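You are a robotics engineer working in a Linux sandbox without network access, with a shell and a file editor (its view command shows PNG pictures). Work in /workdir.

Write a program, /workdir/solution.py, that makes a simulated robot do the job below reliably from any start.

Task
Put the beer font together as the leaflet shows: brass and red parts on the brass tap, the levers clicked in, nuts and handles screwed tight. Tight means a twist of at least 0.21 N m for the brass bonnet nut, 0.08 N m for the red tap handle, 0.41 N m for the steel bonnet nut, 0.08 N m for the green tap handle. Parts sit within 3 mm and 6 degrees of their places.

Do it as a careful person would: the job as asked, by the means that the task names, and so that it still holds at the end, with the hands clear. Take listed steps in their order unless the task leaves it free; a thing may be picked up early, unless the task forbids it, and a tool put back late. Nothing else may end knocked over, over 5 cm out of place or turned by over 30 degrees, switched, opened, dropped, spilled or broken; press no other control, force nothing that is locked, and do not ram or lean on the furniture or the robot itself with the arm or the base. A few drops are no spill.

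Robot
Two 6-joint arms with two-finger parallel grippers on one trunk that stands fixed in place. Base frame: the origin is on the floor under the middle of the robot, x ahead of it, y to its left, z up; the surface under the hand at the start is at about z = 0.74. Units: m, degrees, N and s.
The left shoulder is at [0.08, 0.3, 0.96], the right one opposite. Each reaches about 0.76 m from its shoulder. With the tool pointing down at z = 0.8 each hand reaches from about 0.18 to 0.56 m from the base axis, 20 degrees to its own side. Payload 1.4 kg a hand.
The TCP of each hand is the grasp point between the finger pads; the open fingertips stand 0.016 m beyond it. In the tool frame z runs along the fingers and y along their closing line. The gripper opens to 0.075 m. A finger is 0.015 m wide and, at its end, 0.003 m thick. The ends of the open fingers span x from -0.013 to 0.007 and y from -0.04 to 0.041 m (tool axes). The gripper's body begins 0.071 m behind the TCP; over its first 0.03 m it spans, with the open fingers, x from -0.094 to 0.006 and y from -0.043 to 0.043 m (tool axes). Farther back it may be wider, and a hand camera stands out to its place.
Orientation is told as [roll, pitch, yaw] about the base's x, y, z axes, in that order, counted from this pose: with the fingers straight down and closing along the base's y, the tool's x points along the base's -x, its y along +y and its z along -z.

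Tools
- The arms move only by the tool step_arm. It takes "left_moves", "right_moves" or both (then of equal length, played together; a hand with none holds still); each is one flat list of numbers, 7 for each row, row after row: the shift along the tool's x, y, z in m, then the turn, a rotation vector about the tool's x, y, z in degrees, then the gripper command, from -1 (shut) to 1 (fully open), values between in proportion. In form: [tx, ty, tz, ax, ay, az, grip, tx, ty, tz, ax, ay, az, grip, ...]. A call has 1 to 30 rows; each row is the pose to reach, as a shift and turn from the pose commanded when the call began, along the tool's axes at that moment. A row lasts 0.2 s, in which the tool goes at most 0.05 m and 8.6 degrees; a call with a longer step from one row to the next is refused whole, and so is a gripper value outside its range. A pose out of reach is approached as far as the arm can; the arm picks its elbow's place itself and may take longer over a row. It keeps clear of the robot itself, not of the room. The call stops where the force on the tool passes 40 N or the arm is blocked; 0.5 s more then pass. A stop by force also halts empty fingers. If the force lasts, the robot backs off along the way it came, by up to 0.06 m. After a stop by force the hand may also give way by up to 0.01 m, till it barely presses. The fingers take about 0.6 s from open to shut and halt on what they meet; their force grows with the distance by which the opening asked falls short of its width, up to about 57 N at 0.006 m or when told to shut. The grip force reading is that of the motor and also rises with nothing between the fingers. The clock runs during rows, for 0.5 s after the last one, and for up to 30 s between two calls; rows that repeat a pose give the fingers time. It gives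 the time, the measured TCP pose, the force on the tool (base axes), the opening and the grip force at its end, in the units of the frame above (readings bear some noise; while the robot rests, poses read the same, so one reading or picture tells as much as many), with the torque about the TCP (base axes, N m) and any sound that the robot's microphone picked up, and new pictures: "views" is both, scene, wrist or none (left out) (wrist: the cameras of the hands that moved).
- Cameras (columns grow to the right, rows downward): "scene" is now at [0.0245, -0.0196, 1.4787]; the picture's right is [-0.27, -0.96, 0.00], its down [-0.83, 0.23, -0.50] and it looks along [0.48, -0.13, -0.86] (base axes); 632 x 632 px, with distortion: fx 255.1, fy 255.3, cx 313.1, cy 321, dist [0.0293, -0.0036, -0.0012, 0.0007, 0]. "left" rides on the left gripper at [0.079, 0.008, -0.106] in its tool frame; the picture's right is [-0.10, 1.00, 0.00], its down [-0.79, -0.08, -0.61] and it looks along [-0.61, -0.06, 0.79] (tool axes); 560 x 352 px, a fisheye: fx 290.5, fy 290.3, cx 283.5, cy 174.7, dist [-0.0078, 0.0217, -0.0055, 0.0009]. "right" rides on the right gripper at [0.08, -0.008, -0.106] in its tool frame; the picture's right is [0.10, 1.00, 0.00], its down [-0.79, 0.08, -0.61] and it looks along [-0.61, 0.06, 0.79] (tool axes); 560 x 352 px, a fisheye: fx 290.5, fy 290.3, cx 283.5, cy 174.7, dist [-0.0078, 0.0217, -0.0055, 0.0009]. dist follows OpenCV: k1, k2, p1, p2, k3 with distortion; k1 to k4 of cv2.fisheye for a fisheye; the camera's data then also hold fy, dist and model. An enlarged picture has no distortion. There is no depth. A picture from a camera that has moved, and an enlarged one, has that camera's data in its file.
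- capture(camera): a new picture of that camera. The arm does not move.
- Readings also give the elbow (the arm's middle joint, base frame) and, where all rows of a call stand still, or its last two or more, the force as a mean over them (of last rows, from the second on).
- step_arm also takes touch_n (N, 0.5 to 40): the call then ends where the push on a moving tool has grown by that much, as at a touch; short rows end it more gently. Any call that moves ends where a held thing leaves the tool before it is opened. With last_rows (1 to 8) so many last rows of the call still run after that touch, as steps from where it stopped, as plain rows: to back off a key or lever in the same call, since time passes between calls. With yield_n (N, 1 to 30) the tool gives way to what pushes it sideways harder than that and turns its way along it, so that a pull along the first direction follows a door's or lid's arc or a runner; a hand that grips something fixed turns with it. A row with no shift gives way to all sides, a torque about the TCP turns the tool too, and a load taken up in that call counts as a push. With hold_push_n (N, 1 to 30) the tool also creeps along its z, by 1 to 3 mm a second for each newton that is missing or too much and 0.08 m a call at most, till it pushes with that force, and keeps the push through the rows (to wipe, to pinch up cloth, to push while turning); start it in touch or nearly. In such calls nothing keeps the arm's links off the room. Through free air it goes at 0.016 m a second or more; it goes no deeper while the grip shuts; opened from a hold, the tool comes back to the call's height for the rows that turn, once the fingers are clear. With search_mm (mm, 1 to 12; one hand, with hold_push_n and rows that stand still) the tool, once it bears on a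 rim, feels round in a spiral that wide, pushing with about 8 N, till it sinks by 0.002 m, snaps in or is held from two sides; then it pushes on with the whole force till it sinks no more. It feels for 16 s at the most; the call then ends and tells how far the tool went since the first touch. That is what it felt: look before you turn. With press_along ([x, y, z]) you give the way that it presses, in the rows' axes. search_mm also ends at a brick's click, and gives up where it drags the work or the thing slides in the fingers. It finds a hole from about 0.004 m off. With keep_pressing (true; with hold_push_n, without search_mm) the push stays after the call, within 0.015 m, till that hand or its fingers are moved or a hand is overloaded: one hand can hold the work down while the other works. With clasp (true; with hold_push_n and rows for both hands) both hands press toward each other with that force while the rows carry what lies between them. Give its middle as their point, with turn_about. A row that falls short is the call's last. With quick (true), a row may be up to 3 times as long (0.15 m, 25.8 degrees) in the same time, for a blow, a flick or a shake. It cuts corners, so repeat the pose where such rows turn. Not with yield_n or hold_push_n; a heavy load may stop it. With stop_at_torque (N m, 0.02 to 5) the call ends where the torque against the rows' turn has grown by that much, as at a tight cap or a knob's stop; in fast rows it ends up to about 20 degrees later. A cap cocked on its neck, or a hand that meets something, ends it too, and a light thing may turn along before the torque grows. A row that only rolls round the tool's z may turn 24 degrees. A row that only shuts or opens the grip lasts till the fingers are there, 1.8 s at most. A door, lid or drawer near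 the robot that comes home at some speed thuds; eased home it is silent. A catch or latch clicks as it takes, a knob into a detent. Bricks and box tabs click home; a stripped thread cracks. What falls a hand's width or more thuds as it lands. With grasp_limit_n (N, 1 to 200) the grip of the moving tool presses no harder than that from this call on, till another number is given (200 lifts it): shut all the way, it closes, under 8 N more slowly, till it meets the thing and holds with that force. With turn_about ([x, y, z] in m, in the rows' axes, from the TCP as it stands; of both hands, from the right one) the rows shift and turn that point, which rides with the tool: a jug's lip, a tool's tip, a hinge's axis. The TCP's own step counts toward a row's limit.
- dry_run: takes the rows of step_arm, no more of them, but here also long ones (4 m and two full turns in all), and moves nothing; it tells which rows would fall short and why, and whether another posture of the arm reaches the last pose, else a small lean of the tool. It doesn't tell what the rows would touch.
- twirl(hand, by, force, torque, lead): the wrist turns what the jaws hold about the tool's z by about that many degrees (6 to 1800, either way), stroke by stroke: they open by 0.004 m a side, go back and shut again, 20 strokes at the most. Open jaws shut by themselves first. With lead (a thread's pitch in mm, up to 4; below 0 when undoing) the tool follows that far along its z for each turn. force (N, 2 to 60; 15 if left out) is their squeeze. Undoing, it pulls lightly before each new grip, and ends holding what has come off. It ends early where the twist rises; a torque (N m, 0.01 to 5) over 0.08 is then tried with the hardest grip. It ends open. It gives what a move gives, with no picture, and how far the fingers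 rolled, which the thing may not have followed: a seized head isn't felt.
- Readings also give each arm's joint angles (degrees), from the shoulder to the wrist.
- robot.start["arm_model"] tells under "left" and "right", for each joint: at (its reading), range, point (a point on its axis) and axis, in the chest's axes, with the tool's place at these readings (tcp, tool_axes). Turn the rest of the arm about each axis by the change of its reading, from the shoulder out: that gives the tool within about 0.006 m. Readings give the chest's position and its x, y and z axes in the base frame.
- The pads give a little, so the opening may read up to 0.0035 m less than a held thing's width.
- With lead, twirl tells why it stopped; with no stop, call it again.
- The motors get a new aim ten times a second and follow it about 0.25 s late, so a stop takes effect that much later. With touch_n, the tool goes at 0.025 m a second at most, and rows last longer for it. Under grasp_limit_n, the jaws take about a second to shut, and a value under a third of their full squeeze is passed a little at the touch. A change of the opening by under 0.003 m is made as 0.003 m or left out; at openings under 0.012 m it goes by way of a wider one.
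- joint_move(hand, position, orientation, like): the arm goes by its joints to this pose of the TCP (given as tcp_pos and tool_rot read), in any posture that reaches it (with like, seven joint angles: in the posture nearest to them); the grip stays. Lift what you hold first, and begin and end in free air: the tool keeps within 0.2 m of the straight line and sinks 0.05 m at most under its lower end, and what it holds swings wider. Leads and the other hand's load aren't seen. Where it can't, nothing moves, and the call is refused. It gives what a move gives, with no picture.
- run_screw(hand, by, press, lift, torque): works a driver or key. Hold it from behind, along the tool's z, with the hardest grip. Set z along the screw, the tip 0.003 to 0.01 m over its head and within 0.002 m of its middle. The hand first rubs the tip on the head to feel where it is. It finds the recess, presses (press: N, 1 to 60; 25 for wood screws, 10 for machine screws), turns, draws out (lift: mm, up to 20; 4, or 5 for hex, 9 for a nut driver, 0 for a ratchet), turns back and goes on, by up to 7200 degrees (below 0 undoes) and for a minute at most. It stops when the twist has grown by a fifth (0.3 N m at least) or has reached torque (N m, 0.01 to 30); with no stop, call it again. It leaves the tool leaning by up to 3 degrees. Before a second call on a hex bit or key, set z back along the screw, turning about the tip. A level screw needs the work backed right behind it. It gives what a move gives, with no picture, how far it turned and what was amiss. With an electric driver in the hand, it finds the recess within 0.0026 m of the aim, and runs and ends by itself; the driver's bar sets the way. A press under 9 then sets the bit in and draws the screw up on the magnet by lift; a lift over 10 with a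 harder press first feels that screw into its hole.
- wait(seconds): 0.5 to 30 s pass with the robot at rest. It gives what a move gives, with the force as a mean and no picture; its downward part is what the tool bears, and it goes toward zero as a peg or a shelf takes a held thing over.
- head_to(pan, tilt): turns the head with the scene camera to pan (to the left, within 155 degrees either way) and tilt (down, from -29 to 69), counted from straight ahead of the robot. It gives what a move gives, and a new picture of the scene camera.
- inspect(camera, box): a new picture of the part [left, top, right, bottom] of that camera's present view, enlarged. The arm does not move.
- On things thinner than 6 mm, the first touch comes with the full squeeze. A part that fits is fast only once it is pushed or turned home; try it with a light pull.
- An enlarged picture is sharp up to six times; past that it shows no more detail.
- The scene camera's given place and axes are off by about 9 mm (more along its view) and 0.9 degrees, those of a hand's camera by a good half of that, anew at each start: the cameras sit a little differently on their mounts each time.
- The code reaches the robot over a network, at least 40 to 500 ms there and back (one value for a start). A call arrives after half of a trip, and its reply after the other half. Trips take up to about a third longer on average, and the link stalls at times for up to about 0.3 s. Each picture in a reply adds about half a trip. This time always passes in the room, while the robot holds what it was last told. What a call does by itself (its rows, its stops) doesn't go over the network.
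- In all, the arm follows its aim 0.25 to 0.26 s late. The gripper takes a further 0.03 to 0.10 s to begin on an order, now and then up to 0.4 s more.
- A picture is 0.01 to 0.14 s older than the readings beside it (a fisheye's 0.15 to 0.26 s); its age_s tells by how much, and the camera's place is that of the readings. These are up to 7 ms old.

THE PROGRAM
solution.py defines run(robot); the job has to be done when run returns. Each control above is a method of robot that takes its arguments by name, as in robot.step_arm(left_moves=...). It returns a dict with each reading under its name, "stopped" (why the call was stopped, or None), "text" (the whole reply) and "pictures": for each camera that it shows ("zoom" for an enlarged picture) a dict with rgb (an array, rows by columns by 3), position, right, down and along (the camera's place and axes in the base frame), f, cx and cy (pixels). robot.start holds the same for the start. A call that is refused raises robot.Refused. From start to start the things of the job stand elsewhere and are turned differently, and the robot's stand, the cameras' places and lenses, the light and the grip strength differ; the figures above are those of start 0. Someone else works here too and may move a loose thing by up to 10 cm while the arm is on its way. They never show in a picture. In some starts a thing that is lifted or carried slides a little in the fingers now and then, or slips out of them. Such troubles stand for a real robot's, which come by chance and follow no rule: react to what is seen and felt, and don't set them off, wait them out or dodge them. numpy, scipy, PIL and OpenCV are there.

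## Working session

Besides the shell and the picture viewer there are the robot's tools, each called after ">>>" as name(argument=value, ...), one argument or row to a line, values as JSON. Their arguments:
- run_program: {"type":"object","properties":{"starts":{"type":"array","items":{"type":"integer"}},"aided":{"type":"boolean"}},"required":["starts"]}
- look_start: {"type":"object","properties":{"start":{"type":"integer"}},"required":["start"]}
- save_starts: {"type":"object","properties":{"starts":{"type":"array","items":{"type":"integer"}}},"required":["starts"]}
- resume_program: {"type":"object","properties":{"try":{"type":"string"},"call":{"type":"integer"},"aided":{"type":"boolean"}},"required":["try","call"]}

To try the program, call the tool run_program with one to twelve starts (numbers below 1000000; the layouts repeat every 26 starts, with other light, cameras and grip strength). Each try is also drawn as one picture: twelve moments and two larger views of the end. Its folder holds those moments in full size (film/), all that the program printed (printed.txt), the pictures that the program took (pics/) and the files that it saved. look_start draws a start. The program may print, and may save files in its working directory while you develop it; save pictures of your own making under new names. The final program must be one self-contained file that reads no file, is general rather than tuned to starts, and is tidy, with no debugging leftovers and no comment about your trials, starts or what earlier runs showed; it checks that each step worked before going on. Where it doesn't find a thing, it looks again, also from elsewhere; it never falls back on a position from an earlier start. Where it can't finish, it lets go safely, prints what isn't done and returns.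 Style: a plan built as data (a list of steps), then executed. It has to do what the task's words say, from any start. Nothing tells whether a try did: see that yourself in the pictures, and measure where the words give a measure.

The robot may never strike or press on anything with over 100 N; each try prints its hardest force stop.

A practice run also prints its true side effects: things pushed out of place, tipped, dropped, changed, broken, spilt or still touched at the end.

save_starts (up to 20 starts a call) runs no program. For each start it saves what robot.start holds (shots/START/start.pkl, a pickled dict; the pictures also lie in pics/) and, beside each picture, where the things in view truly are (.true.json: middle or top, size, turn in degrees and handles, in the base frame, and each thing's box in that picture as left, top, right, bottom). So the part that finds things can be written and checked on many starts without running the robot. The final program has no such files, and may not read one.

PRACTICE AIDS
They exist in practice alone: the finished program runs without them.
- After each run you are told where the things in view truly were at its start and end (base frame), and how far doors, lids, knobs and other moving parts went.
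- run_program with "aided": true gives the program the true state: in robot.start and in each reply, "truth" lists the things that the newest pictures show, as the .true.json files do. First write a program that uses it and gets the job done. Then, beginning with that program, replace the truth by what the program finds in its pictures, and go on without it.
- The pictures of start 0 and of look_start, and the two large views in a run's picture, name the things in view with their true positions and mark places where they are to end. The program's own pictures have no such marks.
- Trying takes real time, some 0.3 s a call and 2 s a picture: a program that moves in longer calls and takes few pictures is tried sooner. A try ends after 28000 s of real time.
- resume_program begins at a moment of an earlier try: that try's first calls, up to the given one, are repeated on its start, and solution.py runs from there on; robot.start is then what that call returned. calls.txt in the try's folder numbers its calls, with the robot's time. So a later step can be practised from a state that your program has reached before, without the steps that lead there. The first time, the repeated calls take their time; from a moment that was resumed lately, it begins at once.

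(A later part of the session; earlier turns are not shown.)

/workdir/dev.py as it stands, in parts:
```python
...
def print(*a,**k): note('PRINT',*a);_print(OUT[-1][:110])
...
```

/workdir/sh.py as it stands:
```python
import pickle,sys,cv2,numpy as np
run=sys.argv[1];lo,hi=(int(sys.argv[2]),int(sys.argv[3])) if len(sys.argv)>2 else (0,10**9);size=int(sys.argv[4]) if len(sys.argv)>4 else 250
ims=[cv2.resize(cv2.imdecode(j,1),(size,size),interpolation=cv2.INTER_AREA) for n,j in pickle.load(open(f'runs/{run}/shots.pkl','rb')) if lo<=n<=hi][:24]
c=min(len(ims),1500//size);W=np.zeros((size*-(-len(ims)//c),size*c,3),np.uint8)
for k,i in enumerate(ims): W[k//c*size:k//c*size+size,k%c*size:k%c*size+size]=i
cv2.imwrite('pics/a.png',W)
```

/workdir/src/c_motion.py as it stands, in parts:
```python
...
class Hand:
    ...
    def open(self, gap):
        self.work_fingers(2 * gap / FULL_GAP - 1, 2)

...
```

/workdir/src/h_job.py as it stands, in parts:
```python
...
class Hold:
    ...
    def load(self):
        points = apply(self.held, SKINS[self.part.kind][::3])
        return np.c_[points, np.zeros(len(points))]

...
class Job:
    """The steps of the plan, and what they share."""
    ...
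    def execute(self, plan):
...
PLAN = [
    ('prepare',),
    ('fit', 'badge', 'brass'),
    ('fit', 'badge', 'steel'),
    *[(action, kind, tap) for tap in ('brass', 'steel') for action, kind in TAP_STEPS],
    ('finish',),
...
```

```bash
cd /workdir && cat src/d_vision.py && cat dev.py mk.sh all.py go.sh nt.sh
```

```text
# ---------------------------------------------------------------------------------------------- shapes and their edges

class Lathe:
    """A turned body about the z axis of a frame, from its cross-section: (radius, height) corners in millimetres."""
    GRID = 0.1 * MM

    def __init__(self, corners, frame=np.eye(4), smooth=()):
        self.corners, self.frame, self.smooth = np.array(corners, float) * MM, frame, smooth
        self.low = self.corners[:, 1].min() - 5 * self.GRID
        cells = np.round((self.corners - [0, self.low]) / self.GRID).astype(np.int32)
        section = cv2.fillPoly(np.zeros(cells.max(0)[::-1] + 6, np.uint8), [cells], 1)
        self.section = cv2.erode(section, np.ones((5, 5), np.uint8)) > 0

    def solid(self, frame):
        (_, low), (radius, high) = self.corners.min(0), self.corners.max(0)
        return Solid(frame @ self.frame @ pose(UP * (low + high) / 2), np.array([radius, radius, (high - low) / 2]), drum=True)

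    def contains(self, points):
        local = apply(inverse(self.frame), points)
        column, row = np.hypot(local[:, 0], local[:, 1]) / self.GRID, (local[:, 2] - self.low) / self.GRID
        rows, columns = self.section.shape
        return self.section[np.clip(row, 0, rows - 1).astype(int), np.minimum(column, columns - 1).astype(int)]

    def edges(self, eye, spacing):
        """Points and tangents along the rims and along the outline that an eye sees."""
        x, y, z = apply(inverse(self.frame), eye)
        points, tangents = [], []
        runs = np.roll(self.corners, -1, 0) - self.corners
        for k, (radius, height) in enumerate(self.corners):
            if radius:
                a = np.linspace(0, 2 * np.pi, int(2 * np.pi * radius / spacing) + 1, endpoint=False)
                if k in self.smooth:
                    before, after = (dz * (x * np.cos(a) + y * np.sin(a) - radius) - dr * (z - height) for dr, dz in runs[[k - 1, k]])
                    a = a[before * after < 0]
                points.append(np.c_[radius * np.cos(a), radius * np.sin(a), height + 0 * a])
                tangents.append(np.c_[-np.sin(a), np.cos(a), 0 * a])
        for (r0, z0), (r1, z1) in zip(self.corners, self.corners[1:]):
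            cosine = (r0 + (z - z0) * (r1 - r0) / (z1 - z0)) / max(np.hypot(x, y), 1e-9) if z1 > z0 and r0 else 2
            for a in np.arctan2(y, x) + np.arccos(cosine) * np.array([1, -1]) if abs(cosine) < 1 else ():
                ends = np.array([[r * np.cos(a), r * np.sin(a), h] for r, h in ((r0, z0), (r1, z1))])
                points.append(dots(*ends, spacing))
                tangents.append(unit(ends[1] - ends[0]) + 0 * points[-1])
        return apply(self.frame, np.concatenate(points)), np.concatenate(tangents) @ self.frame[:3, :3].T


class Brick:
    """A box between two corners in millimetres."""

    def __init__(self, low, high):
        self.low, self.high = np.multiply(low, MM), np.multiply(high, MM)

    def solid(self, frame):
        return block(frame, self.low / MM, self.high / MM)

    def contains(self, points):
        return ((points > self.low + 0.2 * MM) & (points < self.high - 0.2 * MM)).all(-1)

    def edges(self, eye, spacing):
        corners = np.array(list(itertools.product(*zip(self.low, self.high))))
        return strokes([(a, b) for a, b in itertools.combinations(corners, 2) if (a != b).sum() == 1], spacing)


class Wire:
    """A line through some corners in millimetres. It hides nothing."""

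    def __init__(self, corners):
        self.corners = np.multiply(corners, MM)

    def contains(self, points):
        return np.zeros(len(points), bool)

    def edges(self, eye, spacing):
        return strokes(list(zip(self.corners, self.corners[1:])), spacing)


def strokes(pairs, spacing):
    """Points and tangents along straight lines between pairs of ends."""
    points = [dots(a, b, spacing) for a, b in pairs]
    return np.concatenate(points), np.concatenate([unit(b - a) + 0 * p for (a, b), p in zip(pairs, points)])


def dots(start, end, spacing):
    count = int(round(np.linalg.norm(end - start) / spacing))
    return start + (np.arange(count)[:, None] + 0.5) / max(count, 1) * (end - start)


def skin(shape, spacing=5 * MM):
    """Points all round a shape."""
    return np.concatenate([piece.edges(eye, spacing)[0] for piece in shape for eye in ([9, 0, 0], [0, 9, 0])])


def hidden(points, eye, things, reach=0.15):
    """Which points an eye can't see because one of some things, each a shape and its pose, is in between."""
    steps = np.linspace(0, 1, 36) ** 1.7 * reach
    probes = (points[:, None] + unit(eye - points)[:, None] * steps[:, None]).reshape(-1, 3)
    inside = np.zeros(len(probes), bool)
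    for shape, frame in things:
        local = apply(inverse(frame), probes)
        for piece in shape:
            inside |= piece.contains(local)
    return inside.reshape(len(points), len(steps)).any(1)


def visible_edges(shape, frame, eye, spacing, cover=()):
    """The edges of a shape (a list of pieces), in its own frame, that neither itself nor the covering things hide."""
    points, tangents = map(np.concatenate, zip(*(piece.edges(apply(inverse(frame), eye), spacing) for piece in shape)))
    seen = ~hidden(apply(frame, points), eye, [(shape, frame), *cover])
    return points[seen], tangents[seen]


def slopes(light, blur):
    """For each pixel how steeply the light changes, as a vector with twice the angle of that way."""
    light = cv2.GaussianBlur(light, (0, 0), blur)
    gx, gy = cv2.Sobel(light, -1, 1, 0) / 8, cv2.Sobel(light, -1, 0, 1) / 8
    return np.dstack([(gx * gx - gy * gy).mean(-1), (2 * gx * gy).mean(-1)])


def edge_field(view, blur):
    """For each pixel how surely an edge passes close by, as such a vector. The soft edges of shadows count little."""
    if not view.fields:
        light = np.log(view.rgb.astype(np.float32) + 12)
        tensor = slopes(light, 1.1)
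        power, wide = np.linalg.norm(tensor, axis=-1) + 1e-9, np.linalg.norm(slopes(light, 4), axis=-1)
        ridge = (power / cv2.dilate(power, np.ones((3, 3), np.uint8))) ** 2 * np.clip(1.3 - 1.6 * wide / power, 0, 1)
        view.fields[0] = tensor * (ridge / (power + 0.025 ** 2))[..., None]
    level = max(0.7, 2 ** (round(2 * np.log2(blur)) / 2))
    if level not in view.fields:
        spread = cv2.GaussianBlur(view.fields[0], (0, 0), level) * np.hypot(level, 0.7) * 1.4
        view.fields[level] = spread / np.maximum(np.linalg.norm(spread, axis=-1, keepdims=True), 1)
    return view.fields[level]


def agreement(view, points, tangents, frames, blur):
    """For each pose and edge point, from -1 to 1, how well the picture shows that edge; blur is in metres."""
    places = apply(frames, points)
    pixels = view.project(places)
    way = unit(view.project(places + 0.3 * MM * tangents @ np.swapaxes(frames[..., :3, :3], -1, -2)) - pixels)
    scale = view.focal[0] / np.median(np.linalg.norm(places - view.position, axis=-1))
    values = sample(edge_field(view, blur * scale), pixels)
    return view.inside(pixels, 2) * (values[..., 0] * (way[..., 1] ** 2 - way[..., 0] ** 2) - 2 * values[..., 1] * way[..., 0] * way[..., 1])


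class Match:
    """Scores poses of a shape against a picture. What is visible is settled once, at a nearby pose, and edges
    that crowd together there share their weight."""

    def __init__(self, view, shape, frame, spacing, cover=()):
        points, tangents = visible_edges(shape, frame, view.position, spacing, cover)
        places = apply(frame, points)
        seen = view.inside(view.project(places), 4) & ~screened(view.screens, places, view.position)
        rays = unit(places[seen] - view.position) * np.linalg.norm(frame[:3, 3] - view.position)
        self.view, self.points, self.tangents, self.usable = view, points[seen], tangents[seen], seen.sum() >= 8
        self.weights = 1 / np.exp(-(cdist(rays, rays) / spacing) ** 2).sum(1)

    def score(self, frames, blur):
        if not self.usable:
            return np.zeros(len(frames))
        return agreement(self.view, self.points, self.tangents, frames, blur) @ self.weights / self.weights.sum()


def moved(frame, centre, changes):
    """A pose shifted and turned about one of its points by each row of six numbers, in base axes."""
    changes = np.asarray(changes, float)
    return shifted(turned(frame, apply(frame, centre), rotation(changes[..., 3:])), changes[..., :3])


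def fit(views, shape, frame, freedom, centre=(0, 0, 0), blurs=(1.5 * MM, 0.6 * MM, 0.2 * MM), spacing=1.5 * MM, cover=(), pull=0.004):
    """The pose near a guess at which a shape's edges fit the pictures best, and its score.

    Each row of freedom is one way in which the guess may be off, at its usual size. With a set of rows
    for each picture, there is a pose for each picture too.
    """
    random, each = np.random.default_rng(0), np.broadcast_to(freedom, (len(views), *np.shape(freedom)[-2:]))
    best, spread = np.zeros(each.shape[1]), np.eye(each.shape[1])
    for stage, blur in enumerate(blurs):
        matches = [Match(view, shape, moved(frame, centre, best @ rows), spacing, cover) for view, rows in zip(views, each)]
        for turn in range(5):
            tries = random.multivariate_normal(best, spread, 90 if stage or turn else 150 * len(best))
            tries[0] = best
            scores = sum(match.score(moved(frame, centre, tries @ rows), blur) for match, rows in zip(matches, each))
            scores /= max(sum(match.usable for match in matches), 1)
            order = np.argsort(pull * (tries ** 2).sum(1) - scores)
            best, score = tries[order[0]], scores[order[0]]
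            offsets = tries[order[:14]] - best
            spread = 0.25 * spread * (turn > 0 or stage > 0) + offsets.T @ offsets / 14 + 1e-6 * np.eye(len(best))
    return moved(frame, centre, best @ np.array(freedom)), float(score)


def freedom(shift=(0, 0, 0), turn=(0, 0, 0), axes=np.eye(3)):
    """Rows for fit: shifts in millimetres along the given axes and turns in degrees about them."""
    rows = np.diag(np.r_[np.multiply(shift, MM), np.multiply(turn, DEG)]) @ np.kron(np.eye(2), axes.T)
    return rows[abs(rows).sum(1) > 0]


def tint(rgb, colour):
    """How surely each pixel has a colour, from 0 to 1."""
    red, green, blue = np.moveaxis(np.log(rgb.astype(np.float32) + 8), -1, 0)
    warm, yellow = red - green, green - blue
    grey = (0.3 - np.hypot(warm, yellow)) / 0.15
    conditions = {'red': [(warm - 0.9 * yellow - 0.45) / 0.25],
                  'green': [(-warm - 0.1) / 0.2, (yellow - 0.1) / 0.15],
                  'brass': [(yellow - 0.5 * warm - 0.27) / 0.1, (warm + 0.05) / 0.1],
                  'steel': [grey],
                  'white': [grey, (green - 4.3) / 0.3],
                  'black': [grey + 1, (4.6 - green) / 0.3]}
    return np.clip(np.min(conditions[colour], 0), 0, 1)


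def outline(view, points):
    """The convex outline of some points in a picture."""
    return cv2.convexHull(np.round(np.clip(view.project(points), -1e4, 1e4)).astype(np.int32))


def painted(view, points, colour, band=0):
    """The share of a colour within the outline of some points or, with a band of so many pixels, round it."""
    hull = outline(view, points)
    bounds = np.clip(np.r_[hull - band, hull + band], 0, view.size - 1).astype(np.int32)
    left, top, width, height = cv2.boundingRect(bounds)
    area = cv2.fillConvexPoly(np.zeros((height, width), np.uint8), hull - [left, top], 1)
    if band:
        area = cv2.dilate(area, np.ones((2 * band + 1,) * 2, np.uint8)) - area
    return float((tint(view.rgb[top:top + height, left:left + width], colour) * area).sum() / max(area.sum(), 1))


def templates(view, shape, frame, spacing, stride):
    """Weights for a shape's edges and colour and for edges that run on beyond its ends, and their first pixel."""
    points, tangents = visible_edges(shape, frame, view.position, spacing)
    low, high = points[:, 2].min(), points[:, 2].max()
    beyond = points + UP * 0.45 * (high - low) * np.sign(points[:, 2:] - (low + high) / 2)
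    runs_on = (abs(frame[2, 2]) < 0.7) & (abs(tangents[:, 2]) > 0.7) & ((beyond[:, 2] < low) | (beyond[:, 2] > high))
    layer = np.repeat([0, 1], [len(points), runs_on.sum()])
    points, tangents = np.r_[points, beyond[runs_on]], np.r_[tangents, tangents[runs_on]]
    pixels = view.project(apply(frame, points)) / stride
    way = unit(view.project(apply(frame, points + MM * tangents)) / stride - pixels)
    corner = np.floor(pixels.min(0)).astype(int) - 4
    columns, rows = np.round(pixels - corner).astype(int).T
    out = np.zeros((2, rows.max() + 5, columns.max() + 5, 3), np.float32)
    out[layer, rows, columns, :2] = np.c_[way[:, 1] ** 2 - way[:, 0] ** 2, -2 * way[:, 0] * way[:, 1]]
    out /= np.linalg.norm(out[0], axis=-1).sum()
    inner = cv2.fillConvexPoly(np.zeros(out.shape[1:3], np.uint8), outline(view, apply(frame, skin(shape[:1]))) // stride - corner, 1)
    rim = cv2.dilate(inner, np.ones((7, 7), np.uint8)) - inner
    out[0, ..., 2] = 0.6 * (inner / inner.sum() - rim / rim.sum())
    return out, corner


def search(bench, shape, stances, colour, blur, count, trust=1.0, cell=0.2):
    """The poses on a bench map at which a shape's edges and colour fit best, in any of some stances, with scores.

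    Trust weighs the two layers of the edge field and the colour, pixel by pixel.
    """
    stride = max(1, round(blur / bench.step))
    layers = np.dstack([edge_field(bench, blur / bench.step), cv2.blur(tint(bench.rgb, colour), (stride, stride))])
    coloured = ndimage.maximum_filter(cv2.blur(layers[::stride, ::stride, 2], (3, 3)), 25) > 0.4
    layers = (layers * trust)[::stride, ::stride].astype(np.float32)
    best, choice = np.zeros(coloured.shape), np.zeros(coloured.shape, int)
    side = int(cell / bench.step / stride)
    for row, column in itertools.product(range(0, len(layers), side), range(0, layers.shape[1], side)):
        middle, window = np.array([column, row]) + side // 2, np.s_[row:row + side, column:column + side]
        for k, stance in enumerate(stances if coloured[window].any() else ()):
            weights, corner = templates(bench, shape, shifted(stance, bench.place(middle * stride) * [1, 1, 0]), 1.5 * blur, stride)
            size = np.add(best[window].shape, weights.shape[1:3]) - 1
            patch = cv2.warpAffine(layers, np.c_[np.eye(2), side // 2 - corner], size[::-1])
            itself, beyond = (cv2.matchTemplate(patch, layer, cv2.TM_CCORR) for layer in weights)
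            scores = (itself - np.maximum(beyond, 0)) * coloured[window]
            choice[window][scores > best[window]] = k
            best[window] = np.maximum(best[window], scores)
    peaks = np.argwhere((best == ndimage.maximum_filter(best, 9)) & (best > 0))
    peaks = tuple(peaks[np.argsort(-best[tuple(peaks.T)])[:count]].T)
    return shifted(stances[choice[peaks]], bench.place(np.array(peaks[::-1]).T * stride) * [1, 1, 0]), best[peaks]

# ---- dev helpers
import pickle,sys,time,os
from PIL import Image
np.set_printoptions(precision=1,suppress=True,linewidth=220)
LOG=[];BASE=[0];OUT=[];SHOTS=[];FITS=[]
_print=print
def note(*a):
    OUT.append(' '.join(['[%d]'%(BASE[0]+len(LOG))]+[str(x) for x in a]))
def print(*a,**k): note('PRINT',*a);_print(OUT[-1][:110])
_call=Link.call
def _logged(self,control,**a):
    r=_call(self,control,**a)
    d={k:v for k,v in r.items() if k not in('pictures','arm_model')}
    d['call']=control;d['args']=a;LOG.append(d)
    odd=[l for l in r['text'].split('\n') if l.startswith(('heard','stopped','the ')) or 'out of reach' in l]
    if odd: note('  !!',control,' | '.join(odd)[:200])
    return r
Link.call=_logged
def draw2(v,items,size=330):
    im=(255*(v.rgb/255.)**0.75).astype(np.uint8)
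    for (shape,frame),c in zip(items,((0,255,255),(255,0,255),(255,255,0))):
        p,t=visible_edges(shape,frame,v.position,2*MM);p=apply(frame,p);p=p[~screened(v.screens,p,v.position)]
        for u in v.project(p): cv2.circle(im,tuple(int(x) for x in np.round(np.clip(u,-9,9999)*16)),18,c,-1,cv2.LINE_AA,4)
    if v.frame[2,1]>0: im=im[::-1,::-1]
    return cv2.resize(im,(size,size),interpolation=cv2.INTER_AREA)
_fit=fit
def fit(views,shape,frame,ways,centre=(0,0,0),*a,**k):
    t=time.process_time();P0,s=_fit(views,shape,frame,ways,centre,*a,**k);P=P0 if P0.ndim==2 else P0[-1];who=sys._getframe(1)
    if who.f_code.co_name.startswith('<'): who=who.f_back
    who=who.f_code.co_name
    if who=='fit_from': who='spot_on_bench'
    if who not in('lying_loose','find_holders','on_holders','find_font'):
        enc=lambda sh:[(type(p).__name__,{k:v for k,v in p.__dict__.items() if k!='section'}) for p in sh]
        if all(type(v) is View for v in views): FITS.append(dict(n=BASE[0]+len(LOG),who=who,views=[v.__dict__|dict(rgb=int(v.rgb.sum(dtype=np.int64)),fields={},screens=[s.astype(np.float32) for s in v.screens]) for v in views],shape=enc(shape),frame=frame,ways=ways,centre=centre,a=a,cover=[(enc(s),f) for s,f in k.get('cover',())[:1]],P=P,s=s))
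        note('    fit',who,'%.2f'%s,'d',(apply(P,centre)-apply(frame,centre))*1000,'r',rotation_vector(P[:3,:3]@frame[:3,:3].T)/DEG,'%.1fs'%(time.process_time()-t))
        if who not in('register','sight_bench_from') and (who!='height_on_tap' or not sys._getframe(1).f_locals['fits']) and (who!='observe' or not sys._getframe(1).f_locals['fits'] or s>sys._getframe(1).f_locals['fits'][0][1]+0.04):
            for i,v in enumerate(views):
                im=draw2(v,[(shape,P0 if P0.ndim==2 else P0[i])]+list(k.get('cover',()))[:1]*(who!='spot_on_bench'));cv2.putText(im,'%d %s %.2f'%(BASE[0]+len(LOG),who,s),(3,12),0,0.42,(255,255,0),1,cv2.LINE_AA);SHOTS.append((BASE[0]+len(LOG),cv2.imencode('.jpg',im[...,::-1])[1]))
    return P0,s
NAMES={'badge':'beer badge','lever':'tap lever','ring':'bearing ring','nut':'bonnet nut','collar':'collar','handle':'tap handle'}
def true_of(job,part,near=None):
    c=[t for t in job.link.readings.get('truth',[]) if t['name']==f'{part.colour} {NAMES[part.kind]}']
    if near is not None: c.sort(key=lambda t:np.linalg.norm(np.array(t['centre'])-near))
    return c[0] if c else None
def tt(job,part,near=None):
    t=true_of(job,part,near);return t and 'true %s yaw %s tilt %s'%(t['centre'],t['yaw'],t['tilt'])
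def hl(T): return 'head %.0f lean %.0f side %.0f'%(np.degrees(np.arctan2(-T[0,1],T[1,1])),np.degrees(np.arccos(-T[2,2])),np.degrees(np.arcsin(T[2,1])))
def hook(cls,name,after):
    f=getattr(cls,name)
    def g(self,*a,**k):
        r=f(self,*a,**k);after(self,r,*a,**k);return r
    setattr(cls,name,g)
def _way(p,w): w.hand and note('  way',p.part,w.hand.side,'tap' if w.to_tap else 'REGRASP','m %.2f'%w.merit,'w %.0f'%(w.grip.width*1000),'at',p.part.middle*1000,'take',hl(w.source@w.grip.tool),'leave',hl(w.target@w.grip.tool))
hook(Planner,'way',_way)
def _obs(j,seen,*a):
    h=j.hold.way.hand;rel=j.hold.frame[:3,3]-j.hold.way.target[:3,3]
    note('  seen',rel*1000,'tilt',j.hold.frame[:2,2]/DEG,'err',j.hold.error*1000,'F',h.reading('contact_force'),'gap %.1f'%(h.gap*1000),tt(j,j.hold.part,j.hold.frame[:3,3]))
hook(Job,'observe',_obs)
hook(Job,'post_spotter',lambda j,r,*a:note('  spotter','head' if r is j.head else hl(r.tool)))
hook(Job,'height_on_tap',lambda j,r,part,eyes,h,*a:note('  on tap %.1f (%.1f) score %.2f'%(r[0]*1000,h*1000,r[1]),tt(j,part,j.scene.mount(part)[:3,3])))
hook(Hand,'squeeze',lambda h,r,f:note('    squeeze',f,'gap %.1f'%(h.gap*1000),'F',h.reading('contact_force'),hl(h.tool)))
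hook(Hand,'come_down',lambda h,r,goal,*a:note('    settle miss',(h.tool-goal)[:3,3]*1000,'lead',h.lead/DEG))
hook(Calibration,'adjust',lambda c,r,*a:note('  calibration rms %.2f'%max(r),len(c.sights),'head',c.head*np.r_[[1000]*3,[1/DEG]*3],*[c.seats[s]*np.r_[[1000]*3,[1/DEG]*3] for s in PARKED]))
def _follow(h,r,tools,lead=0,**k):
    if k or (np.ndim(lead) and len(tools)==2 and np.allclose(tools[0],tools[1]) and h.grip==-1):
        F,M=h.reading('contact_force'),h.reading('wrist_torque');note('    turn',hl(h.tool),'F',F,'Mz %.2f'%M[2],'miss',(h.tool-tools[-1])[:3,3]*1000,(r or '')[:50])
hook(Hand,'follow',_follow)
hook(Job,'tighten',lambda j,r,h,*a:note('  tighten %.2f'%r,[(t['name'][-6:],t['yaw']) for t in j.link.readings.get('truth',[]) if t['centre'][2]>0.9 and abs(t['centre'][1]-h.tool[1,3])<0.05 and ('nut' in t['name'] or 'handle' in t['name'])]))
def _survey(sc,r,head):
    T={}
    for d in LOG[-12:]:
        for t in d.get('truth',[]): T[t['name'],t['centre'][1]>sc.font[1,3] and 'ring' in t['name']]=t
    o=[]
    for p in sc.parts.values():
        if p.fitted: continue
        c=[t for t in T.values() if t['name']==f'{p.colour} {NAMES[p.kind]}']
        if p.frame is None: o.append(f'{p}: NONE');continue
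        e=min([p.middle-t['centre'] for t in c],key=np.linalg.norm,default=None)
        o.append(f'{p.tap[0]}{p.kind[:3]} '+('?' if e is None else str(np.round(e*1000).astype(int))))
    note('  survey font',sc.font[:3,3]*1000,(sc.plate-sc.font)[:2,3]*1000,len(sc.holders),' '.join(o))
hook(Scene,'survey',_survey)
def _loose(sc,r,part,bench):
    if part.upset or bench is not sc.bench: note('   loose',part,'head' if bench is sc.bench else 'hand',' '.join('%s t%.0f %.2f'%(apply(f,MIDDLES[part.kind])*1000,np.degrees(np.arccos(np.clip(f[2,2],-1,1))),s) for f,s in sorted(r,key=lambda i:-i[1])[:4]))
hook(Scene,'lying_loose',_loose)
def save_state(job,k):
    sc=job.scene;b=sc.bench
    pickle.dump(dict(n=BASE[0]+len(LOG),k=k,cal=(job.calibration.head,job.calibration.flex,job.calibration.zeros,job.calibration.seats),plate=sc.plate,font=sc.font,leaflet=sc.leaflet,holders=sc.holders,
        parts={key:(p.frame,p.fitted,p.upset) for key,p in sc.parts.items()},hands=[(h.grip,h.aim,h.mount) for h in job.hands],told=job.head.lens.told,readings={k:v for k,v in job.link.readings.items() if k not in('pictures',)}),open(f'state{k}.pkl','wb'))
    if k==1: save_fixed(job)
def save_fixed(job):
    b=job.scene.bench;f=b.fields;b.fields={};pickle.dump(dict(bench={k:(v.astype(np.uint8) if k in('rgb','seen') else v) for k,v in b.__dict__.items() if k!='points'},head=job.head.lens.__dict__|dict(fields={}),lenses=[h.lens.__dict__|dict(fields={}) for h in job.hands],arms={s:a.__dict__ for s,a in job.calibration.arms.items()}),open('fixed.pkl','wb'));b.fields=f
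def make(cls,d):
    o=object.__new__(cls);o.__dict__.update(d);return o
def load_state(robot,run,k,fixed=None):
    S=pickle.load(open(f'/workdir/runs/{run}/state{k}.pkl','rb'));X=pickle.load(open(f'/workdir/runs/{fixed or run}/fixed.pkl','rb'));BASE[0]=S['n']
    link=make(Link,dict(robot=robot,readings={**S['readings'],**(robot.start if robot else {})},sounds=[]));cal=Calibration({s:make(Arm,d) for s,d in X['arms'].items()});cal.head,cal.flex,cal.zeros,cal.seats=S['cal']
    hands=[make(Hand,dict(link=link,side=s,calibration=cal,arm=cal.arms[s],grip=g,aim=a,mount=m,lens=make(View,l))) for s,(g,a,m),l in zip(PARKED,S['hands'],X['lenses'])]
    sc=Scene();sc.font,sc.leaflet,sc.holders=S['font'],S['leaflet'],S['holders'];sc.plate=S.get('plate',pose([*sc.font[:2,3],TABLE],sc.font[:3,:3]));b=sc.bench=make(BenchMap,X['bench']);b.points=b.place(np.stack(np.meshgrid(*map(np.arange,b.size)),-1))
    for key,(f,fitted,*u) in S['parts'].items(): sc.parts[key].frame,sc.parts[key].fitted,sc.parts[key].upset=f,fitted,bool(u and u[0])
    job=make(Job,dict(link=link,calibration=cal,hands=hands,scene=sc,head=make(Head,dict(link=link,calibration=cal,lens=make(View,X['head']))),hold=None,calibrated=True,attempt=0))
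    return job
def _step(name):
    f=getattr(Job,name)
    def g(self,*a):
        k=PLAN.index((name,*a));note('STEP',k,describe(name,*a),'clock',self.link.readings['clock'],'cpu %.0f'%time.process_time())
        r=f(self,*a);save_state(self,k+1);flush();return r
    setattr(Job,name,g)
for _n in('prepare','fit','screw','finish'): _step(_n)
def flush():
    open('notes.txt','w').write('\n'.join(OUT)+'\n');pickle.dump(SHOTS,open('shots.pkl','wb'));pickle.dump(FITS,open('fits.pkl','wb'))
def run(robot):
    try: main(robot)
    except Exception:
        import traceback;note(traceback.format_exc());_print(traceback.format_exc()[-600:])
    finally: note('END clock',LOG and LOG[-1].get('clock'),'cpu %.0f'%time.process_time());flush();pickle.dump(LOG,open('log.pkl','wb'))
def truth_now(job):
    job.head.look();return job.link.readings['truth']
def truth_map(run):
    """affine map true -> map frame, from the first survey"""
    S=pickle.load(open(f'/workdir/runs/{run}/state1.pkl','rb'));L=pickle.load(open(f'/workdir/runs/{run}/log.pkl','rb'))[:S['n']];T={}
    for d in L[-12:]:
        for t in d.get('truth',[]): T[t['name']]=t
    a,b=[],[]
    for (k,tap),(f,*_) in S['parts'].items():
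        p=Part(k,tap,f)
        if k!='ring' and f is not None: a.append([*T[f'{p.colour} {NAMES[k]}']['centre'][:2],1]);b.append(p.middle[:2])
    return np.linalg.lstsq(np.array(a),np.array(b),rcond=None)[0]
def set_true(job,part,M,truth):
    c=[t for t in truth if t['name']==f'{part.colour} {NAMES[part.kind]}'];c.sort(key=lambda t:-t['centre'][1]*(1 if part.tap=='brass' else -1));t=c[0]
    xy=np.r_[t['centre'][:2],1]@M;tilt=min((0,90,180),key=lambda a:abs(a-t['tilt']))
    if part.frame is not None and abs(np.degrees(np.arccos(part.frame[2,2]))-tilt)<20: part.frame=shifted(part.frame,np.r_[xy-part.middle[:2],0])
    else: part.frame=shifted(stances(part.kind,[tilt])[0],[*xy,0])
    return t
def _bear(self,action,*a):
    try: action(*a)
    except Exception as e:
        if not isinstance(e,Trouble):
            import traceback;note('EXC',traceback.format_exc()[-500:])
        return e
Job.bear=_bear
#!/bin/bash
cat src/[a-x]_*.py dev.py $1 > solution.py
def main(robot):
    Job(robot).execute(PLAN)
#!/bin/bash
# go.sh RUN K FIXED [END] : build a resume experiment, print the call number
cat > e12.py <<X
def main(robot):
    global ATTEMPTS
    ${STRICT-ATTEMPTS=1;Job.recover=lambda *s:None}
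    load_state(robot,'$1',$2,'$3').execute(PLAN[$2:$4])
X
./mk.sh e12.py; python3 -c "import ast,pickle;ast.parse(open('solution.py').read());print('call',pickle.load(open('runs/$1/state$2.pkl','rb'))['n'])"
#!/bin/bash
# nt.sh RUN [lo hi] : notes without the small stuff
grep -v "fit register\|fit look_at\|fit observe\|fit height\|settle miss" runs/$1/notes.txt | awk -v lo=${2:-0} -v hi=${3:-99999} '{n=substr($1,2)+0} n>=lo&&n<=hi' | sed 's/  */ /g;s/\[ /[/g;s/ \]/]/g' | cut -c1-${W:-150}
```

```bash
cd /workdir && cat > e16.py <<'X'
def main(robot):
    global ATTEMPTS
    ATTEMPTS=2
    Job(robot).execute(PLAN[:2])
X
./mk.sh e16.py && cat src/b_calib.py && cat runs/052_start130/calls.txt | sed -n 100,140p | cut -c1-160
```

```text
# ---------------------------------------------------------------------------------------------- calibration

CAMERA_SLACK = np.array([3 * MM, 3 * MM, 5 * MM, 0.3 * DEG, 0.3 * DEG, 0.3 * DEG])
HEAD_SLACK = 1.8 * CAMERA_SLACK
JOINT_SLACK = 3 * DEG
FLEX = np.array([0, 0.005, 0.02, 0.13, 0.12, 0])
FLEX_SLACK = np.array([1e-6, 0.01, 0.025, 0.05, 0.05, 1e-6])
GEAR_PLAY = np.radians([0.1, 0.08, 0.06, 0.1, 0.25, 0.15])


class BenchMap(View):
    """Pictures from one place laid flat on the bench, as if taken straight down: x grows upward, y to the left."""

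    def __init__(self, views, middle, half, step, area=None):
        self.head, self.step, self.high = views[0].frame, step, np.add(middle[:2], half)
        rows, columns = 4 * (np.array(half) / step / 2).astype(int)
        self.points = self.place(np.stack(np.meshgrid(np.arange(columns), np.arange(rows)), -1)).astype(np.float32)
        total, weight = np.zeros((rows, columns, 3), np.float32), np.zeros((rows, columns, 1), np.float32)
        for view in views:
            pixels = cv2.resize(view.project(cv2.resize(self.points, None, fx=0.25, fy=0.25)).astype(np.float32), (columns, rows))
            to_border = np.minimum(pixels, view.size - 1 - pixels).min(-1, keepdims=True)
            share = np.clip(to_border, 0, 20) * (view.focal[0] / 1000) ** 4
            smooth = cv2.GaussianBlur(view.rgb, (0, 0), 0.5 * step * view.focal[0])
            total += cv2.remap(smooth, pixels, None, cv2.INTER_LINEAR) * share
            weight += share
        eye, coarse = self.head[:3, 3], self.points[::4, ::4]
        blocked = screened(views[0].screens, coarse.reshape(-1, 3), eye).reshape(coarse.shape[:2])
        if area is not None:
            blocked |= area.distance(coarse) > 0
        self.seen = cv2.erode(np.float32(weight[..., 0] > 0) * np.kron(~blocked, np.ones((4, 4), np.float32)), np.ones((9, 9), np.uint8))
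        cy, cx = (self.high - eye[:2]) / step
        super().__init__(dict(rgb=total / np.maximum(weight, 1e-9), f=(eye[2] - TABLE) / step, cx=cx, cy=cy,
                              position=eye, right=(0, -1, 0), down=(-1, 0, 0), along=(0, 0, -1)))

    def place(self, pixels):
        flat = self.high - self.step * np.asarray(pixels)[..., ::-1]
        return np.concatenate([flat, np.full_like(flat[..., :1], TABLE)], -1)


def grain(rgb):
    grey = np.log(rgb.astype(np.float32).mean(-1) + 10)
    return cv2.GaussianBlur(grey, (0, 0), 1.0) - cv2.GaussianBlur(grey, (0, 0), 6)


def looks_like_wood(rgb):
    red, green, blue = np.moveaxis(rgb.astype(np.float32) + 1, -1, 0)
    return (red > 45) & (red > 1.25 * blue) & (green > 0.45 * red) & (green < red)


def match_grain(bench, view, radius, frame):
    """Pixels of a hand camera's picture and the places on the bench map that show the same wood."""
    offset = bench.points - frame[:3, 3]
    near = (offset @ frame[:3, 2] > 0.03) & (np.linalg.norm(offset, axis=-1) < 0.5)
    pixels = np.full(near.shape + (2,), -10, np.float32)
    pixels[near] = view.project(bench.points[near], frame)
    flat = cv2.remap(view.rgb, pixels, None, cv2.INTER_LINEAR)
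    half, pitch = (24, 16) if radius > 10 else (16, 14)
    clean = cv2.blur(looks_like_wood(flat).astype(np.float32), (2 * half + 9, 2 * half + 9)) > 0.96
    mine, theirs = grain(flat), cv2.copyMakeBorder(grain(bench.rgb), *[radius] * 4, cv2.BORDER_CONSTANT)
    seen, places = [], []
    for row, column in half + pitch * np.argwhere(clean[half:-half:pitch, half:-half:pitch]):
        patch = mine[row - half:row + half + 1, column - half:column + half + 1]
        window = theirs[row - half:row + half + 2 * radius + 1, column - half:column + half + 2 * radius + 1]
        score = cv2.matchTemplate(window, patch, cv2.TM_CCOEFF_NORMED)
        _, best, _, (i, j) = cv2.minMaxLoc(score)
        if best > 0.55 and 0 < i < 2 * radius and 0 < j < 2 * radius:
            seen.append(pixels[row, column])
            places.append([column - radius + i + summit(score[j, i - 1:i + 2]), row - radius + j + summit(score[j - 1:j + 2, i])])
    return np.reshape(seen, (-1, 2)), bench.place(np.reshape(places, (-1, 2)))


def summit(three):
    """Where the parabola through three evenly spaced values peaks, counted from the middle one."""
    before, middle, after = np.moveaxis(three, -1, 0)
    return np.clip(0.5 * (before - after) / np.minimum(before + after - 2 * middle, -1e-9), -0.5, 0.5)


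def sight_bench(bench, view):
    """Matches between a hand camera's picture and the bench map that agree on one camera pose, or None."""
    change, slack = np.zeros(6), np.array([0.02] * 3 + [0.08] * 3)

    def misses(x):
        return np.r_[(view.project(places, view.frame @ small_pose(x)) - seen).ravel(), x / slack]

    for radius, scales in ((36, (12, 4)), (9, (1.5,)), (4, (0.7,))):
        seen, places = match_grain(bench, view, radius, view.frame @ small_pose(change))
        if len(seen) < 15:
            return None
        for scale in scales:
            fit = least_squares(misses, change, loss='cauchy', f_scale=scale, x_scale=slack)
            change = fit.x
    good = np.flatnonzero(np.linalg.norm(fit.fun[:-6].reshape(-1, 2), axis=1) < 1.0)
    if len(good) < max(30, 0.5 * len(seen)):
        return None
    good = good[np.linspace(0, len(good) - 1, min(len(good), 70)).astype(int)]
    return seen[good], unit(places[good] - bench.position) @ bench.head[:3, :3]


class Calibration:
    """What is wrong in the readings: the joints' zeros, their give under the hand's weight, and the cameras' seats."""

    def __init__(self, arms):
        self.arms = arms
        self.head, self.flex = np.zeros(6), FLEX
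        self.zeros = {side: np.zeros(6) for side in arms}
        self.seats = {side: np.zeros(6) for side in arms}
        self.sights, self.tips = [], {}

    def error(self, side, q):
        """By how much the joints stand off their readings."""
        return self.zeros[side] + self.flex * self.arms[side].levers(q)

    def correction(self, side, q):
        """The pose that takes what rides on the hand from where it is read to where it is."""
        arm = self.arms[side]
        return arm.forward(q + self.error(side, q)) @ inverse(arm.forward(q))

    def fit(self, head_told):
        """Leave out the worst sight till the rest agree. Returns whether enough are left for each arm."""
        while all(sum(sight[0] == side for sight in self.sights) >= 6 for side in self.arms):
            misses = self.adjust(head_told)
            if max(misses) < 0.8:
                return True
            del self.sights[np.argmax(misses)]
        return False

    def adjust(self, head_told):
        """Adjust all to the sights of the bench and to where each camera sees the tool's point.

        Returns the root mean square miss of each sight in pixels.
        """
        sides = list(self.arms)
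        slack = np.concatenate([HEAD_SLACK, FLEX_SLACK] + [np.r_[[JOINT_SLACK] * 6, CAMERA_SLACK]] * 2 + [GEAR_PLAY] * len(self.sights))
        fixed = [(self.arms[side].levers(q), inverse(self.arms[side].forward(q)) @ view.told) for side, q, view, _, _ in self.sights]

        def misses(x):
            self.head, flex, *rest = (x * slack).reshape(-1, 6)
            self.flex = FLEX + flex
            self.zeros, self.seats = dict(zip(sides, rest[0:4:2])), dict(zip(sides, rest[1:4:2]))
            head, out = head_told @ small_pose(self.head), []
            seats = {side: small_pose(self.seats[side]) for side in sides}
            for (side, q, view, seen, rays), (levers, mount), play in zip(self.sights, fixed, rest[4:]):
                frame = self.arms[side].forward(q + self.zeros[side] + self.flex * levers + play) @ mount @ seats[side]
                places = at_height(head[:3, 3], rays @ head[:3, :3].T, TABLE)
                out.append((view.project(places, frame) - seen).ravel() / 0.6)
            out += [apply(mount @ seats[side], seen) / (0.1 * MM) for side, (mount, seen) in self.tips.items()]
            return np.concatenate(out + [x])

        start = np.concatenate([self.head, self.flex - FLEX] + [np.r_[self.zeros[s], self.seats[s]] for s in sides] + [np.zeros(6 * len(self.sights))])
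        left = misses(least_squares(misses, start / slack, loss='soft_l1', f_scale=2, ftol=1e-4).x)
        ends = np.cumsum([seen.size for _, _, _, seen, _ in self.sights])
        return [0.6 * np.sqrt(np.mean(piece ** 2)) for piece in np.split(left, ends)[:-1]]
100 177.4 s step_arm
101 178.5 s wait
102 178.6 s inspect
103 185.0 s step_arm
104 185.1 s inspect
105 185.2 s inspect
106 185.4 s inspect
107 185.5 s inspect
108 185.7 s inspect
109 185.8 s inspect
110 186.0 s inspect
111 186.2 s inspect
112 186.3 s inspect
113 186.5 s inspect
114 217.5 s step_arm
115 221.8 s step_arm
116 223.8 s step_arm
117 224.9 s wait
118 225.0 s inspect
119 229.5 s step_arm
120 229.6 s inspect
121 229.7 s inspect
122 229.8 s inspect
123 230.0 s inspect
124 230.2 s inspect
125 230.3 s inspect
126 230.4 s inspect
127 230.7 s inspect
128 230.9 s inspect
129 231.0 s inspect
130 262.1 s step_arm
131 268.5 s step_arm
132 270.6 s step_arm
133 271.7 s wait
134 271.8 s inspect
135 278.6 s step_arm
136 278.7 s inspect
137 278.8 s inspect
138 279.0 s inspect
139 279.1 s inspect
140 279.3 s inspect
```

>>> run_program(
  starts=[130],
  aided=true,
)

```text
start 130: the program ran to its end; ended at 238 s after 121 calls; force stops 0; side effects: none; picture: runs/053_start130/film.png
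truly, at the start (base frame, m): white bearing ring middle [0.328, 0.184, 0.767], turned 79.0 degrees; brass collar middle [0.313, 0.025, 0.745], turned 40.0 degrees; red beer badge middle [0.432, 0.171, 0.797], turned -86.0 degrees; white bearing ring middle [0.42, -0.368, 0.767], turned 93.0 degrees; steel collar middle [0.272, -0.469, 0.745], turned -36.0 degrees; green beer badge middle [0.509, -0.449, 0.797], turned -93.0 degrees; brass tap lever middle [0.538, 0.062, 0.746], turned 10.0 degrees; brass bonnet nut middle [0.346, 0.3, 0.749], turned -43.0 degrees; red tap handle middle [0.535, 0.22, 0.752], turned 13.0 degrees; steel tap lever middle [0.326, -0.475, 0.746], turned -112.0 degrees; steel bonnet nut middle [0.305, -0.027, 0.749], turned -13.0 degrees; green tap handle middle [0.355, -0.199, 0.752], turned -176.0 degrees; steel parts holder middle [0.42, -0.373, 0.757], turned -87.0 degrees; red badge holder middle [0.43, 0.2, 0.755], turned -86.0 degrees; brass parts holder middle [0.327, 0.179, 0.757], turned -101.0 degrees; green badge holder middle [0.511, -0.419, 0.755], turned -93.0 degrees
truly, at the end (base frame, m): white bearing ring middle [0.328, 0.184, 0.767], turned 79.0 degrees; brass collar middle [0.313, 0.025, 0.745], turned 40.0 degrees; red beer badge middle [0.42, 0.133, 0.797], turned -90.0 degrees; white bearing ring middle [0.42, -0.368, 0.767], turned 93.0 degrees; steel collar middle [0.272, -0.469, 0.745], turned -36.0 degrees; green beer badge middle [0.509, -0.449, 0.797], turned -93.0 degrees; brass tap lever middle [0.538, 0.062, 0.746], turned 10.0 degrees; brass bonnet nut middle [0.346, 0.3, 0.749], turned -43.0 degrees; red tap handle middle [0.535, 0.22, 0.752], turned 13.0 degrees; steel tap lever middle [0.326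, -0.475, 0.746], turned -112.0 degrees; steel bonnet nut middle [0.305, -0.027, 0.749], turned -13.0 degrees; green tap handle middle [0.355, -0.199, 0.752], turned -176.0 degrees; folded teal t-shirt middle [0.207, 0.601, 0.79], turned -90.0 degrees; folded teal t-shirt middle [0.206, 0.596, 0.77], turned -89.0 degrees; brush strip middle [0.294, -0.712, 0.826], turned -90.0 degrees; folded teal t-shirt middle [0.211, 0.602, 0.75], turned -91.0 degrees
[104] PRINT fit the red badge: it is not where it was seen
[120] PRINT fit the red badge: it is not where it was seen
[121] PRINT Not done: fit the red badge
```

```bash
cd /workdir && W=260 ./nt.sh 053_start130 80 130; python3 - <<'X'
import pickle,numpy as np
L=pickle.load(open('runs/053_start130/log.pkl','rb'))
last=None
for i,d in enumerate(L):
    for t in d.get('truth',[]):
        if t['name']=='red beer badge':
            if t['centre']!=last: print(i,d['clock'],d['call'],t['centre'],t['yaw'])
            last=t['centre']
X
python3 sh.py 053_start130 0 200 330
```

```text
[85] fit sight_bench_from 0.73 d [-1.8 1.1 1.6] r [0. 0. 0.] 0.7s
[85] calibration rms 0.34 18 head [-2.1 8.2 3.2 -0. 0. 0.1] [4.9 1. -1.8 0.2 -0.5 -0.2] [-2.4 -1. -2.4 -0.3 0.6 0.1]
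[99] survey font [485.2 -82.3 738.6] [-1. 0.3] 1 bbad [45 11 -55] green badge: NONE blev [4 8 0] steel lever: NONE brass tap's ring: NONE steel tap's ring: NONE bnut [-1 4 0] steel nut: NONE bcol [5 4 0] steel collar: NONE bhan [1 9 -1] shan [7 6 6]
[99] STEP 1 fit the red badge clock 137.6 cpu 56
[99] way red badge left tap m 0.29 w 61 at [477.2 182.3 742.2] take head 81 lean 0 side 0 leave head 1 lean 90 side 35
[104] fit spot_on_bench 0.02 d [8.4 1.2 -1.7] r [-0. -0. -0.3] 0.4s
[104] PRINT fit the red badge: it is not where it was seen
[115] loose red badge head [458.6 191.4 743.] t89 0.37 [460.4 171.1 742.2] t90 0.37
[115] survey font [485.2 -82.3 738.6] [-1. 0.3] 1 bbad [33 30 -54] green badge: NONE blev [4 8 0] steel lever: NONE brass tap's ring: NONE steel tap's ring: NONE bnut [-1 4 0] steel nut: NONE bcol [5 4 0] steel collar: NONE bhan [1 9 -1] shan [7 6 6]
[115] STEP 1 fit the red badge clock 191.2 cpu 100
[115] way red badge left tap m 0.56 w 61 at [458.6 191.4 743.] take head -104 lean 10 side 0 leave head 1 lean 82 side 35
[120] fit spot_on_bench 0.03 d [2.1 -0.9 -1.5] r [-0.1 -0. -0.4] 0.4s
[120] PRINT fit the red badge: it is not where it was seen
[121] PRINT Not done: fit the red badge
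[121] END clock 238.0 cpu 101
0 0.8 joint_move [0.432, 0.171, 0.797] -86.0
100 183.5 step_arm [0.43, 0.158, 0.799] -85.0
101 185.5 step_arm [0.426, 0.161, 0.798] -86.0
104 191.2 step_arm [0.426, 0.161, 0.797] -86.0
116 229.0 step_arm [0.415, 0.146, 0.797] -89.0
117 231.0 step_arm [0.41, 0.134, 0.797] -90.0
120 238.0 step_arm [0.42, 0.133, 0.797] -90.0
```

```bash
cd /workdir && python3 - <<'X'
import pickle,numpy as np,cv2
X=pickle.load(open('runs/053_start130/fixed.pkl','rb'))
b=X['bench'];print(b['rgb'].shape)
im=b['rgb'].copy();im[b['seen']==0]//=3
cv2.imwrite('pics/a.png',im[...,::-1])
X
cat off2.py; cat replay.py; cat t85.py
```

```text
(584, 1448, 3)
import glob,os
os.environ['OMP_NUM_THREADS']='1'
for _f in sorted(glob.glob('/workdir/src/[a-x]_*.py'))+['/workdir/dev.py']: exec(compile(open(_f).read(),_f,'exec'))
import builtins
print=builtins.print
def note(*a): print(*a)

import json
def lv(p):
    d=json.load(open(p+'.json'));d['rgb']=np.array(Image.open(p+'.png').convert('RGB'));return View(d)
def load_fits(run,pick=lambda f:True):
    F=[f for f in pickle.load(open(f'/workdir/runs/{run}/fits.pkl','rb')) if pick(f)];want={tuple(np.round(v['centre'],1)) for f in F for v in f['views']};ims={}
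    for p in glob.glob(f'/workdir/runs/{run}/pics/*.json'):
        d=json.load(open(p))
        if any(abs(d['cx']-w[0])+abs(d['cy']-w[1])<0.3 for w in want):
            im=np.array(Image.open(p[:-5]+'.png').convert('RGB'));ims[int(im.sum(dtype=np.int64))]=im
    dec=lambda sh:[Lathe(d['corners']/MM,d['frame'],d['smooth']) if t=='Lathe' else Wire(d['corners']/MM) if t=='Wire' else Brick(d['low']/MM,d['high']/MM) for t,d in sh]
    for f in F:
        f['views']=[make(View,v|dict(rgb=ims[v['rgb']])) for v in f['views']];f['shape']=dec(f['shape']);f['cover']=[(dec(s),x) for s,x in f['cover']]
    return F
def sheet(ims,cols=4,path='/workdir/pics/a.png'):
    size=ims[0].shape[0];c=min(len(ims),cols);W=np.zeros((size*-(-len(ims)//c),size*c,3),np.uint8)
    for k,i in enumerate(ims): W[k//c*size:k//c*size+size,k%c*size:k%c*size+size]=i
    cv2.imwrite(path,W[...,::-1])
exec(open('/workdir/off2.py').read())
class Stop(BaseException): pass
class Replay:
    class Refused(Exception): pass
    def __init__(s,run):
        s.log=pickle.load(open(f'/workdir/runs/{run}/log.pkl','rb'));s.k=0
        s.pics=sorted((p[:-5] for p in glob.glob(f'/workdir/runs/{run}/pics/*.json') if '/000_' not in p and 'true' not in p),key=lambda p:int(p.split('/')[-1].split('_')[0]))
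        s.start=pickle.load(open(f'/workdir/shots/{run.split("start")[1]}/start.pkl','rb'))
    def __getattr__(s,name):
        def f(**a):
            d=dict(s.log[s.k]);s.k+=1
            if d['call']!=name: raise Stop((s.k,d['call'],name))
            if name in('inspect','capture','head_to'):
                p=s.pics.pop(0);j=json.load(open(p+'.json'));j['rgb']=np.array(Image.open(p+'.png').convert('RGB'));d['pictures']={p.split('_')[-1]:j}
            return d
        return f
exec(open('replay.py').read())
job=Job(Replay('050_start117'))
ls=least_squares
def spy(f,x0,**k):
    r=ls(f,x0,**k)
    if k.get('loss')=='soft_l1':
        i=0;o=[]
        for side,q,v,seen,rays in job.calibration.sights:
            e=r.fun[i:i+2*len(seen)];i+=2*len(seen);o.append('%s%d:%.2f'%(side[0],len(seen),0.6*np.sqrt(np.mean(e**2))))
        print(o,r.fun[i:i+6],r.nfev,r.status);print('play',np.abs(r.x[36:]).reshape(-1,6).max(1))
        pickle.dump(1,open('/dev/null','wb'))
    return r
least_squares=spy
job.prepare()
print(job.calibration.flex,np.degrees(job.calibration.zeros['left']))
```

View /workdir/pics/a.png

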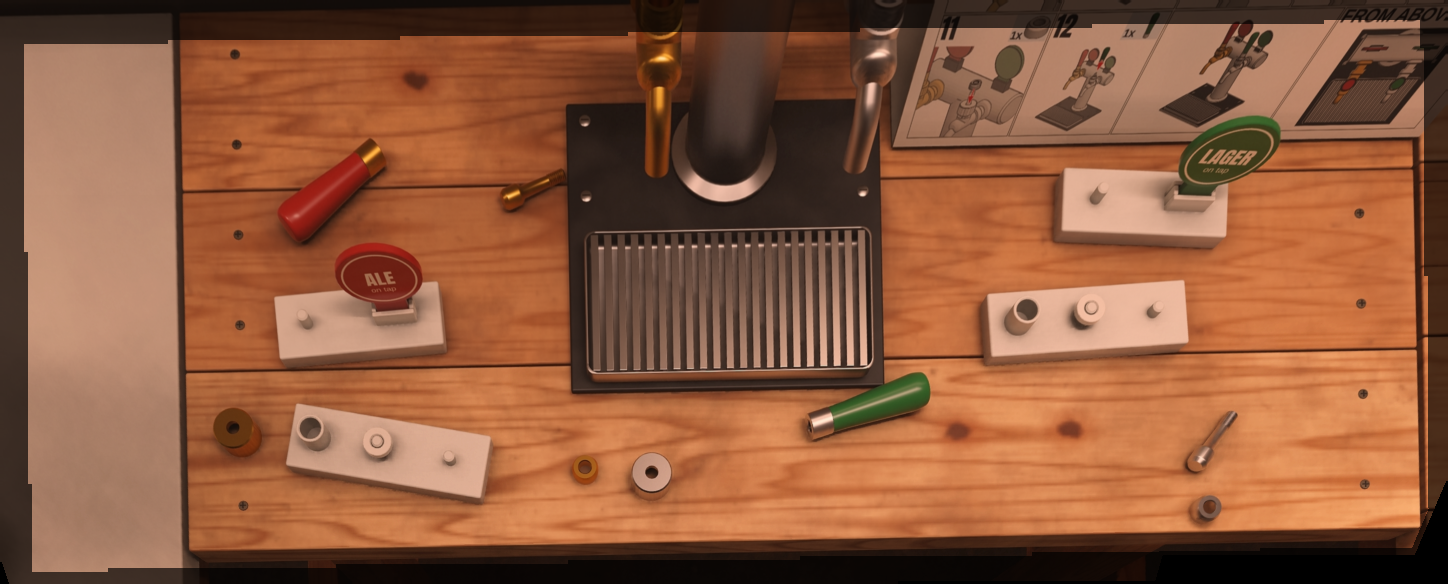

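>>> save_starts(
  starts=[130,300,301,302,303,304,305,306,307,308,309,310,311,312,313,314,315,316,317,318],
)

```text
shots/130: start.pkl, pics/000_scene.true.json, pics/000_right.true.json, pics/000_left.true.json
shots/300: start.pkl, pics/000_scene.true.json, pics/000_right.true.json, pics/000_left.true.json
shots/301: start.pkl, pics/000_scene.true.json, pics/000_right.true.json, pics/000_left.true.json
shots/302: start.pkl, pics/000_scene.true.json, pics/000_right.true.json, pics/000_left.true.json
shots/303: start.pkl, pics/000_scene.true.json, pics/000_right.true.json, pics/000_left.true.json
shots/304: start.pkl, pics/000_scene.true.json, pics/000_right.true.json, pics/000_left.true.json
shots/305: start.pkl, pics/000_scene.true.json, pics/000_right.true.json, pics/000_left.true.json
shots/306: start.pkl, pics/000_scene.true.json, pics/000_right.true.json, pics/000_left.true.json
shots/307: start.pkl, pics/000_scene.true.json, pics/000_right.true.json, pics/000_left.true.json
shots/308: start.pkl, pics/000_scene.true.json, pics/000_right.true.json, pics/000_left.true.json
shots/309: start.pkl, pics/000_scene.true.json, pics/000_right.true.json, pics/000_left.true.json
shots/310: start.pkl, pics/000_scene.true.json, pics/000_right.true.json, pics/000_left.true.json
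shots/311: start.pkl, pics/000_scene.true.json, pics/000_right.true.json, pics/000_left.true.json
shots/312: start.pkl, pics/000_scene.true.json, pics/000_right.true.json, pics/000_left.true.json
shots/313: start.pkl, pics/000_scene.true.json, pics/000_right.true.json, pics/000_left.true.json
shots/314: start.pkl, pics/000_scene.true.json, pics/000_right.true.json, pics/000_left.true.json
shots/315: start.pkl, pics/000_scene.true.json, pics/000_right.true.json, pics/000_left.true.json
shots/316: start.pkl, pics/000_scene.true.json, pics/000_right.true.json, pics/000_left.true.json
shots/317: start.pkl, pics/000_scene.true.json, pics/000_right.true.json, pics/000_left.true.json
shots/318: start.pkl, pics/000_scene.true.json, pics/000_right.true.json, pics/000_left.true.json
```

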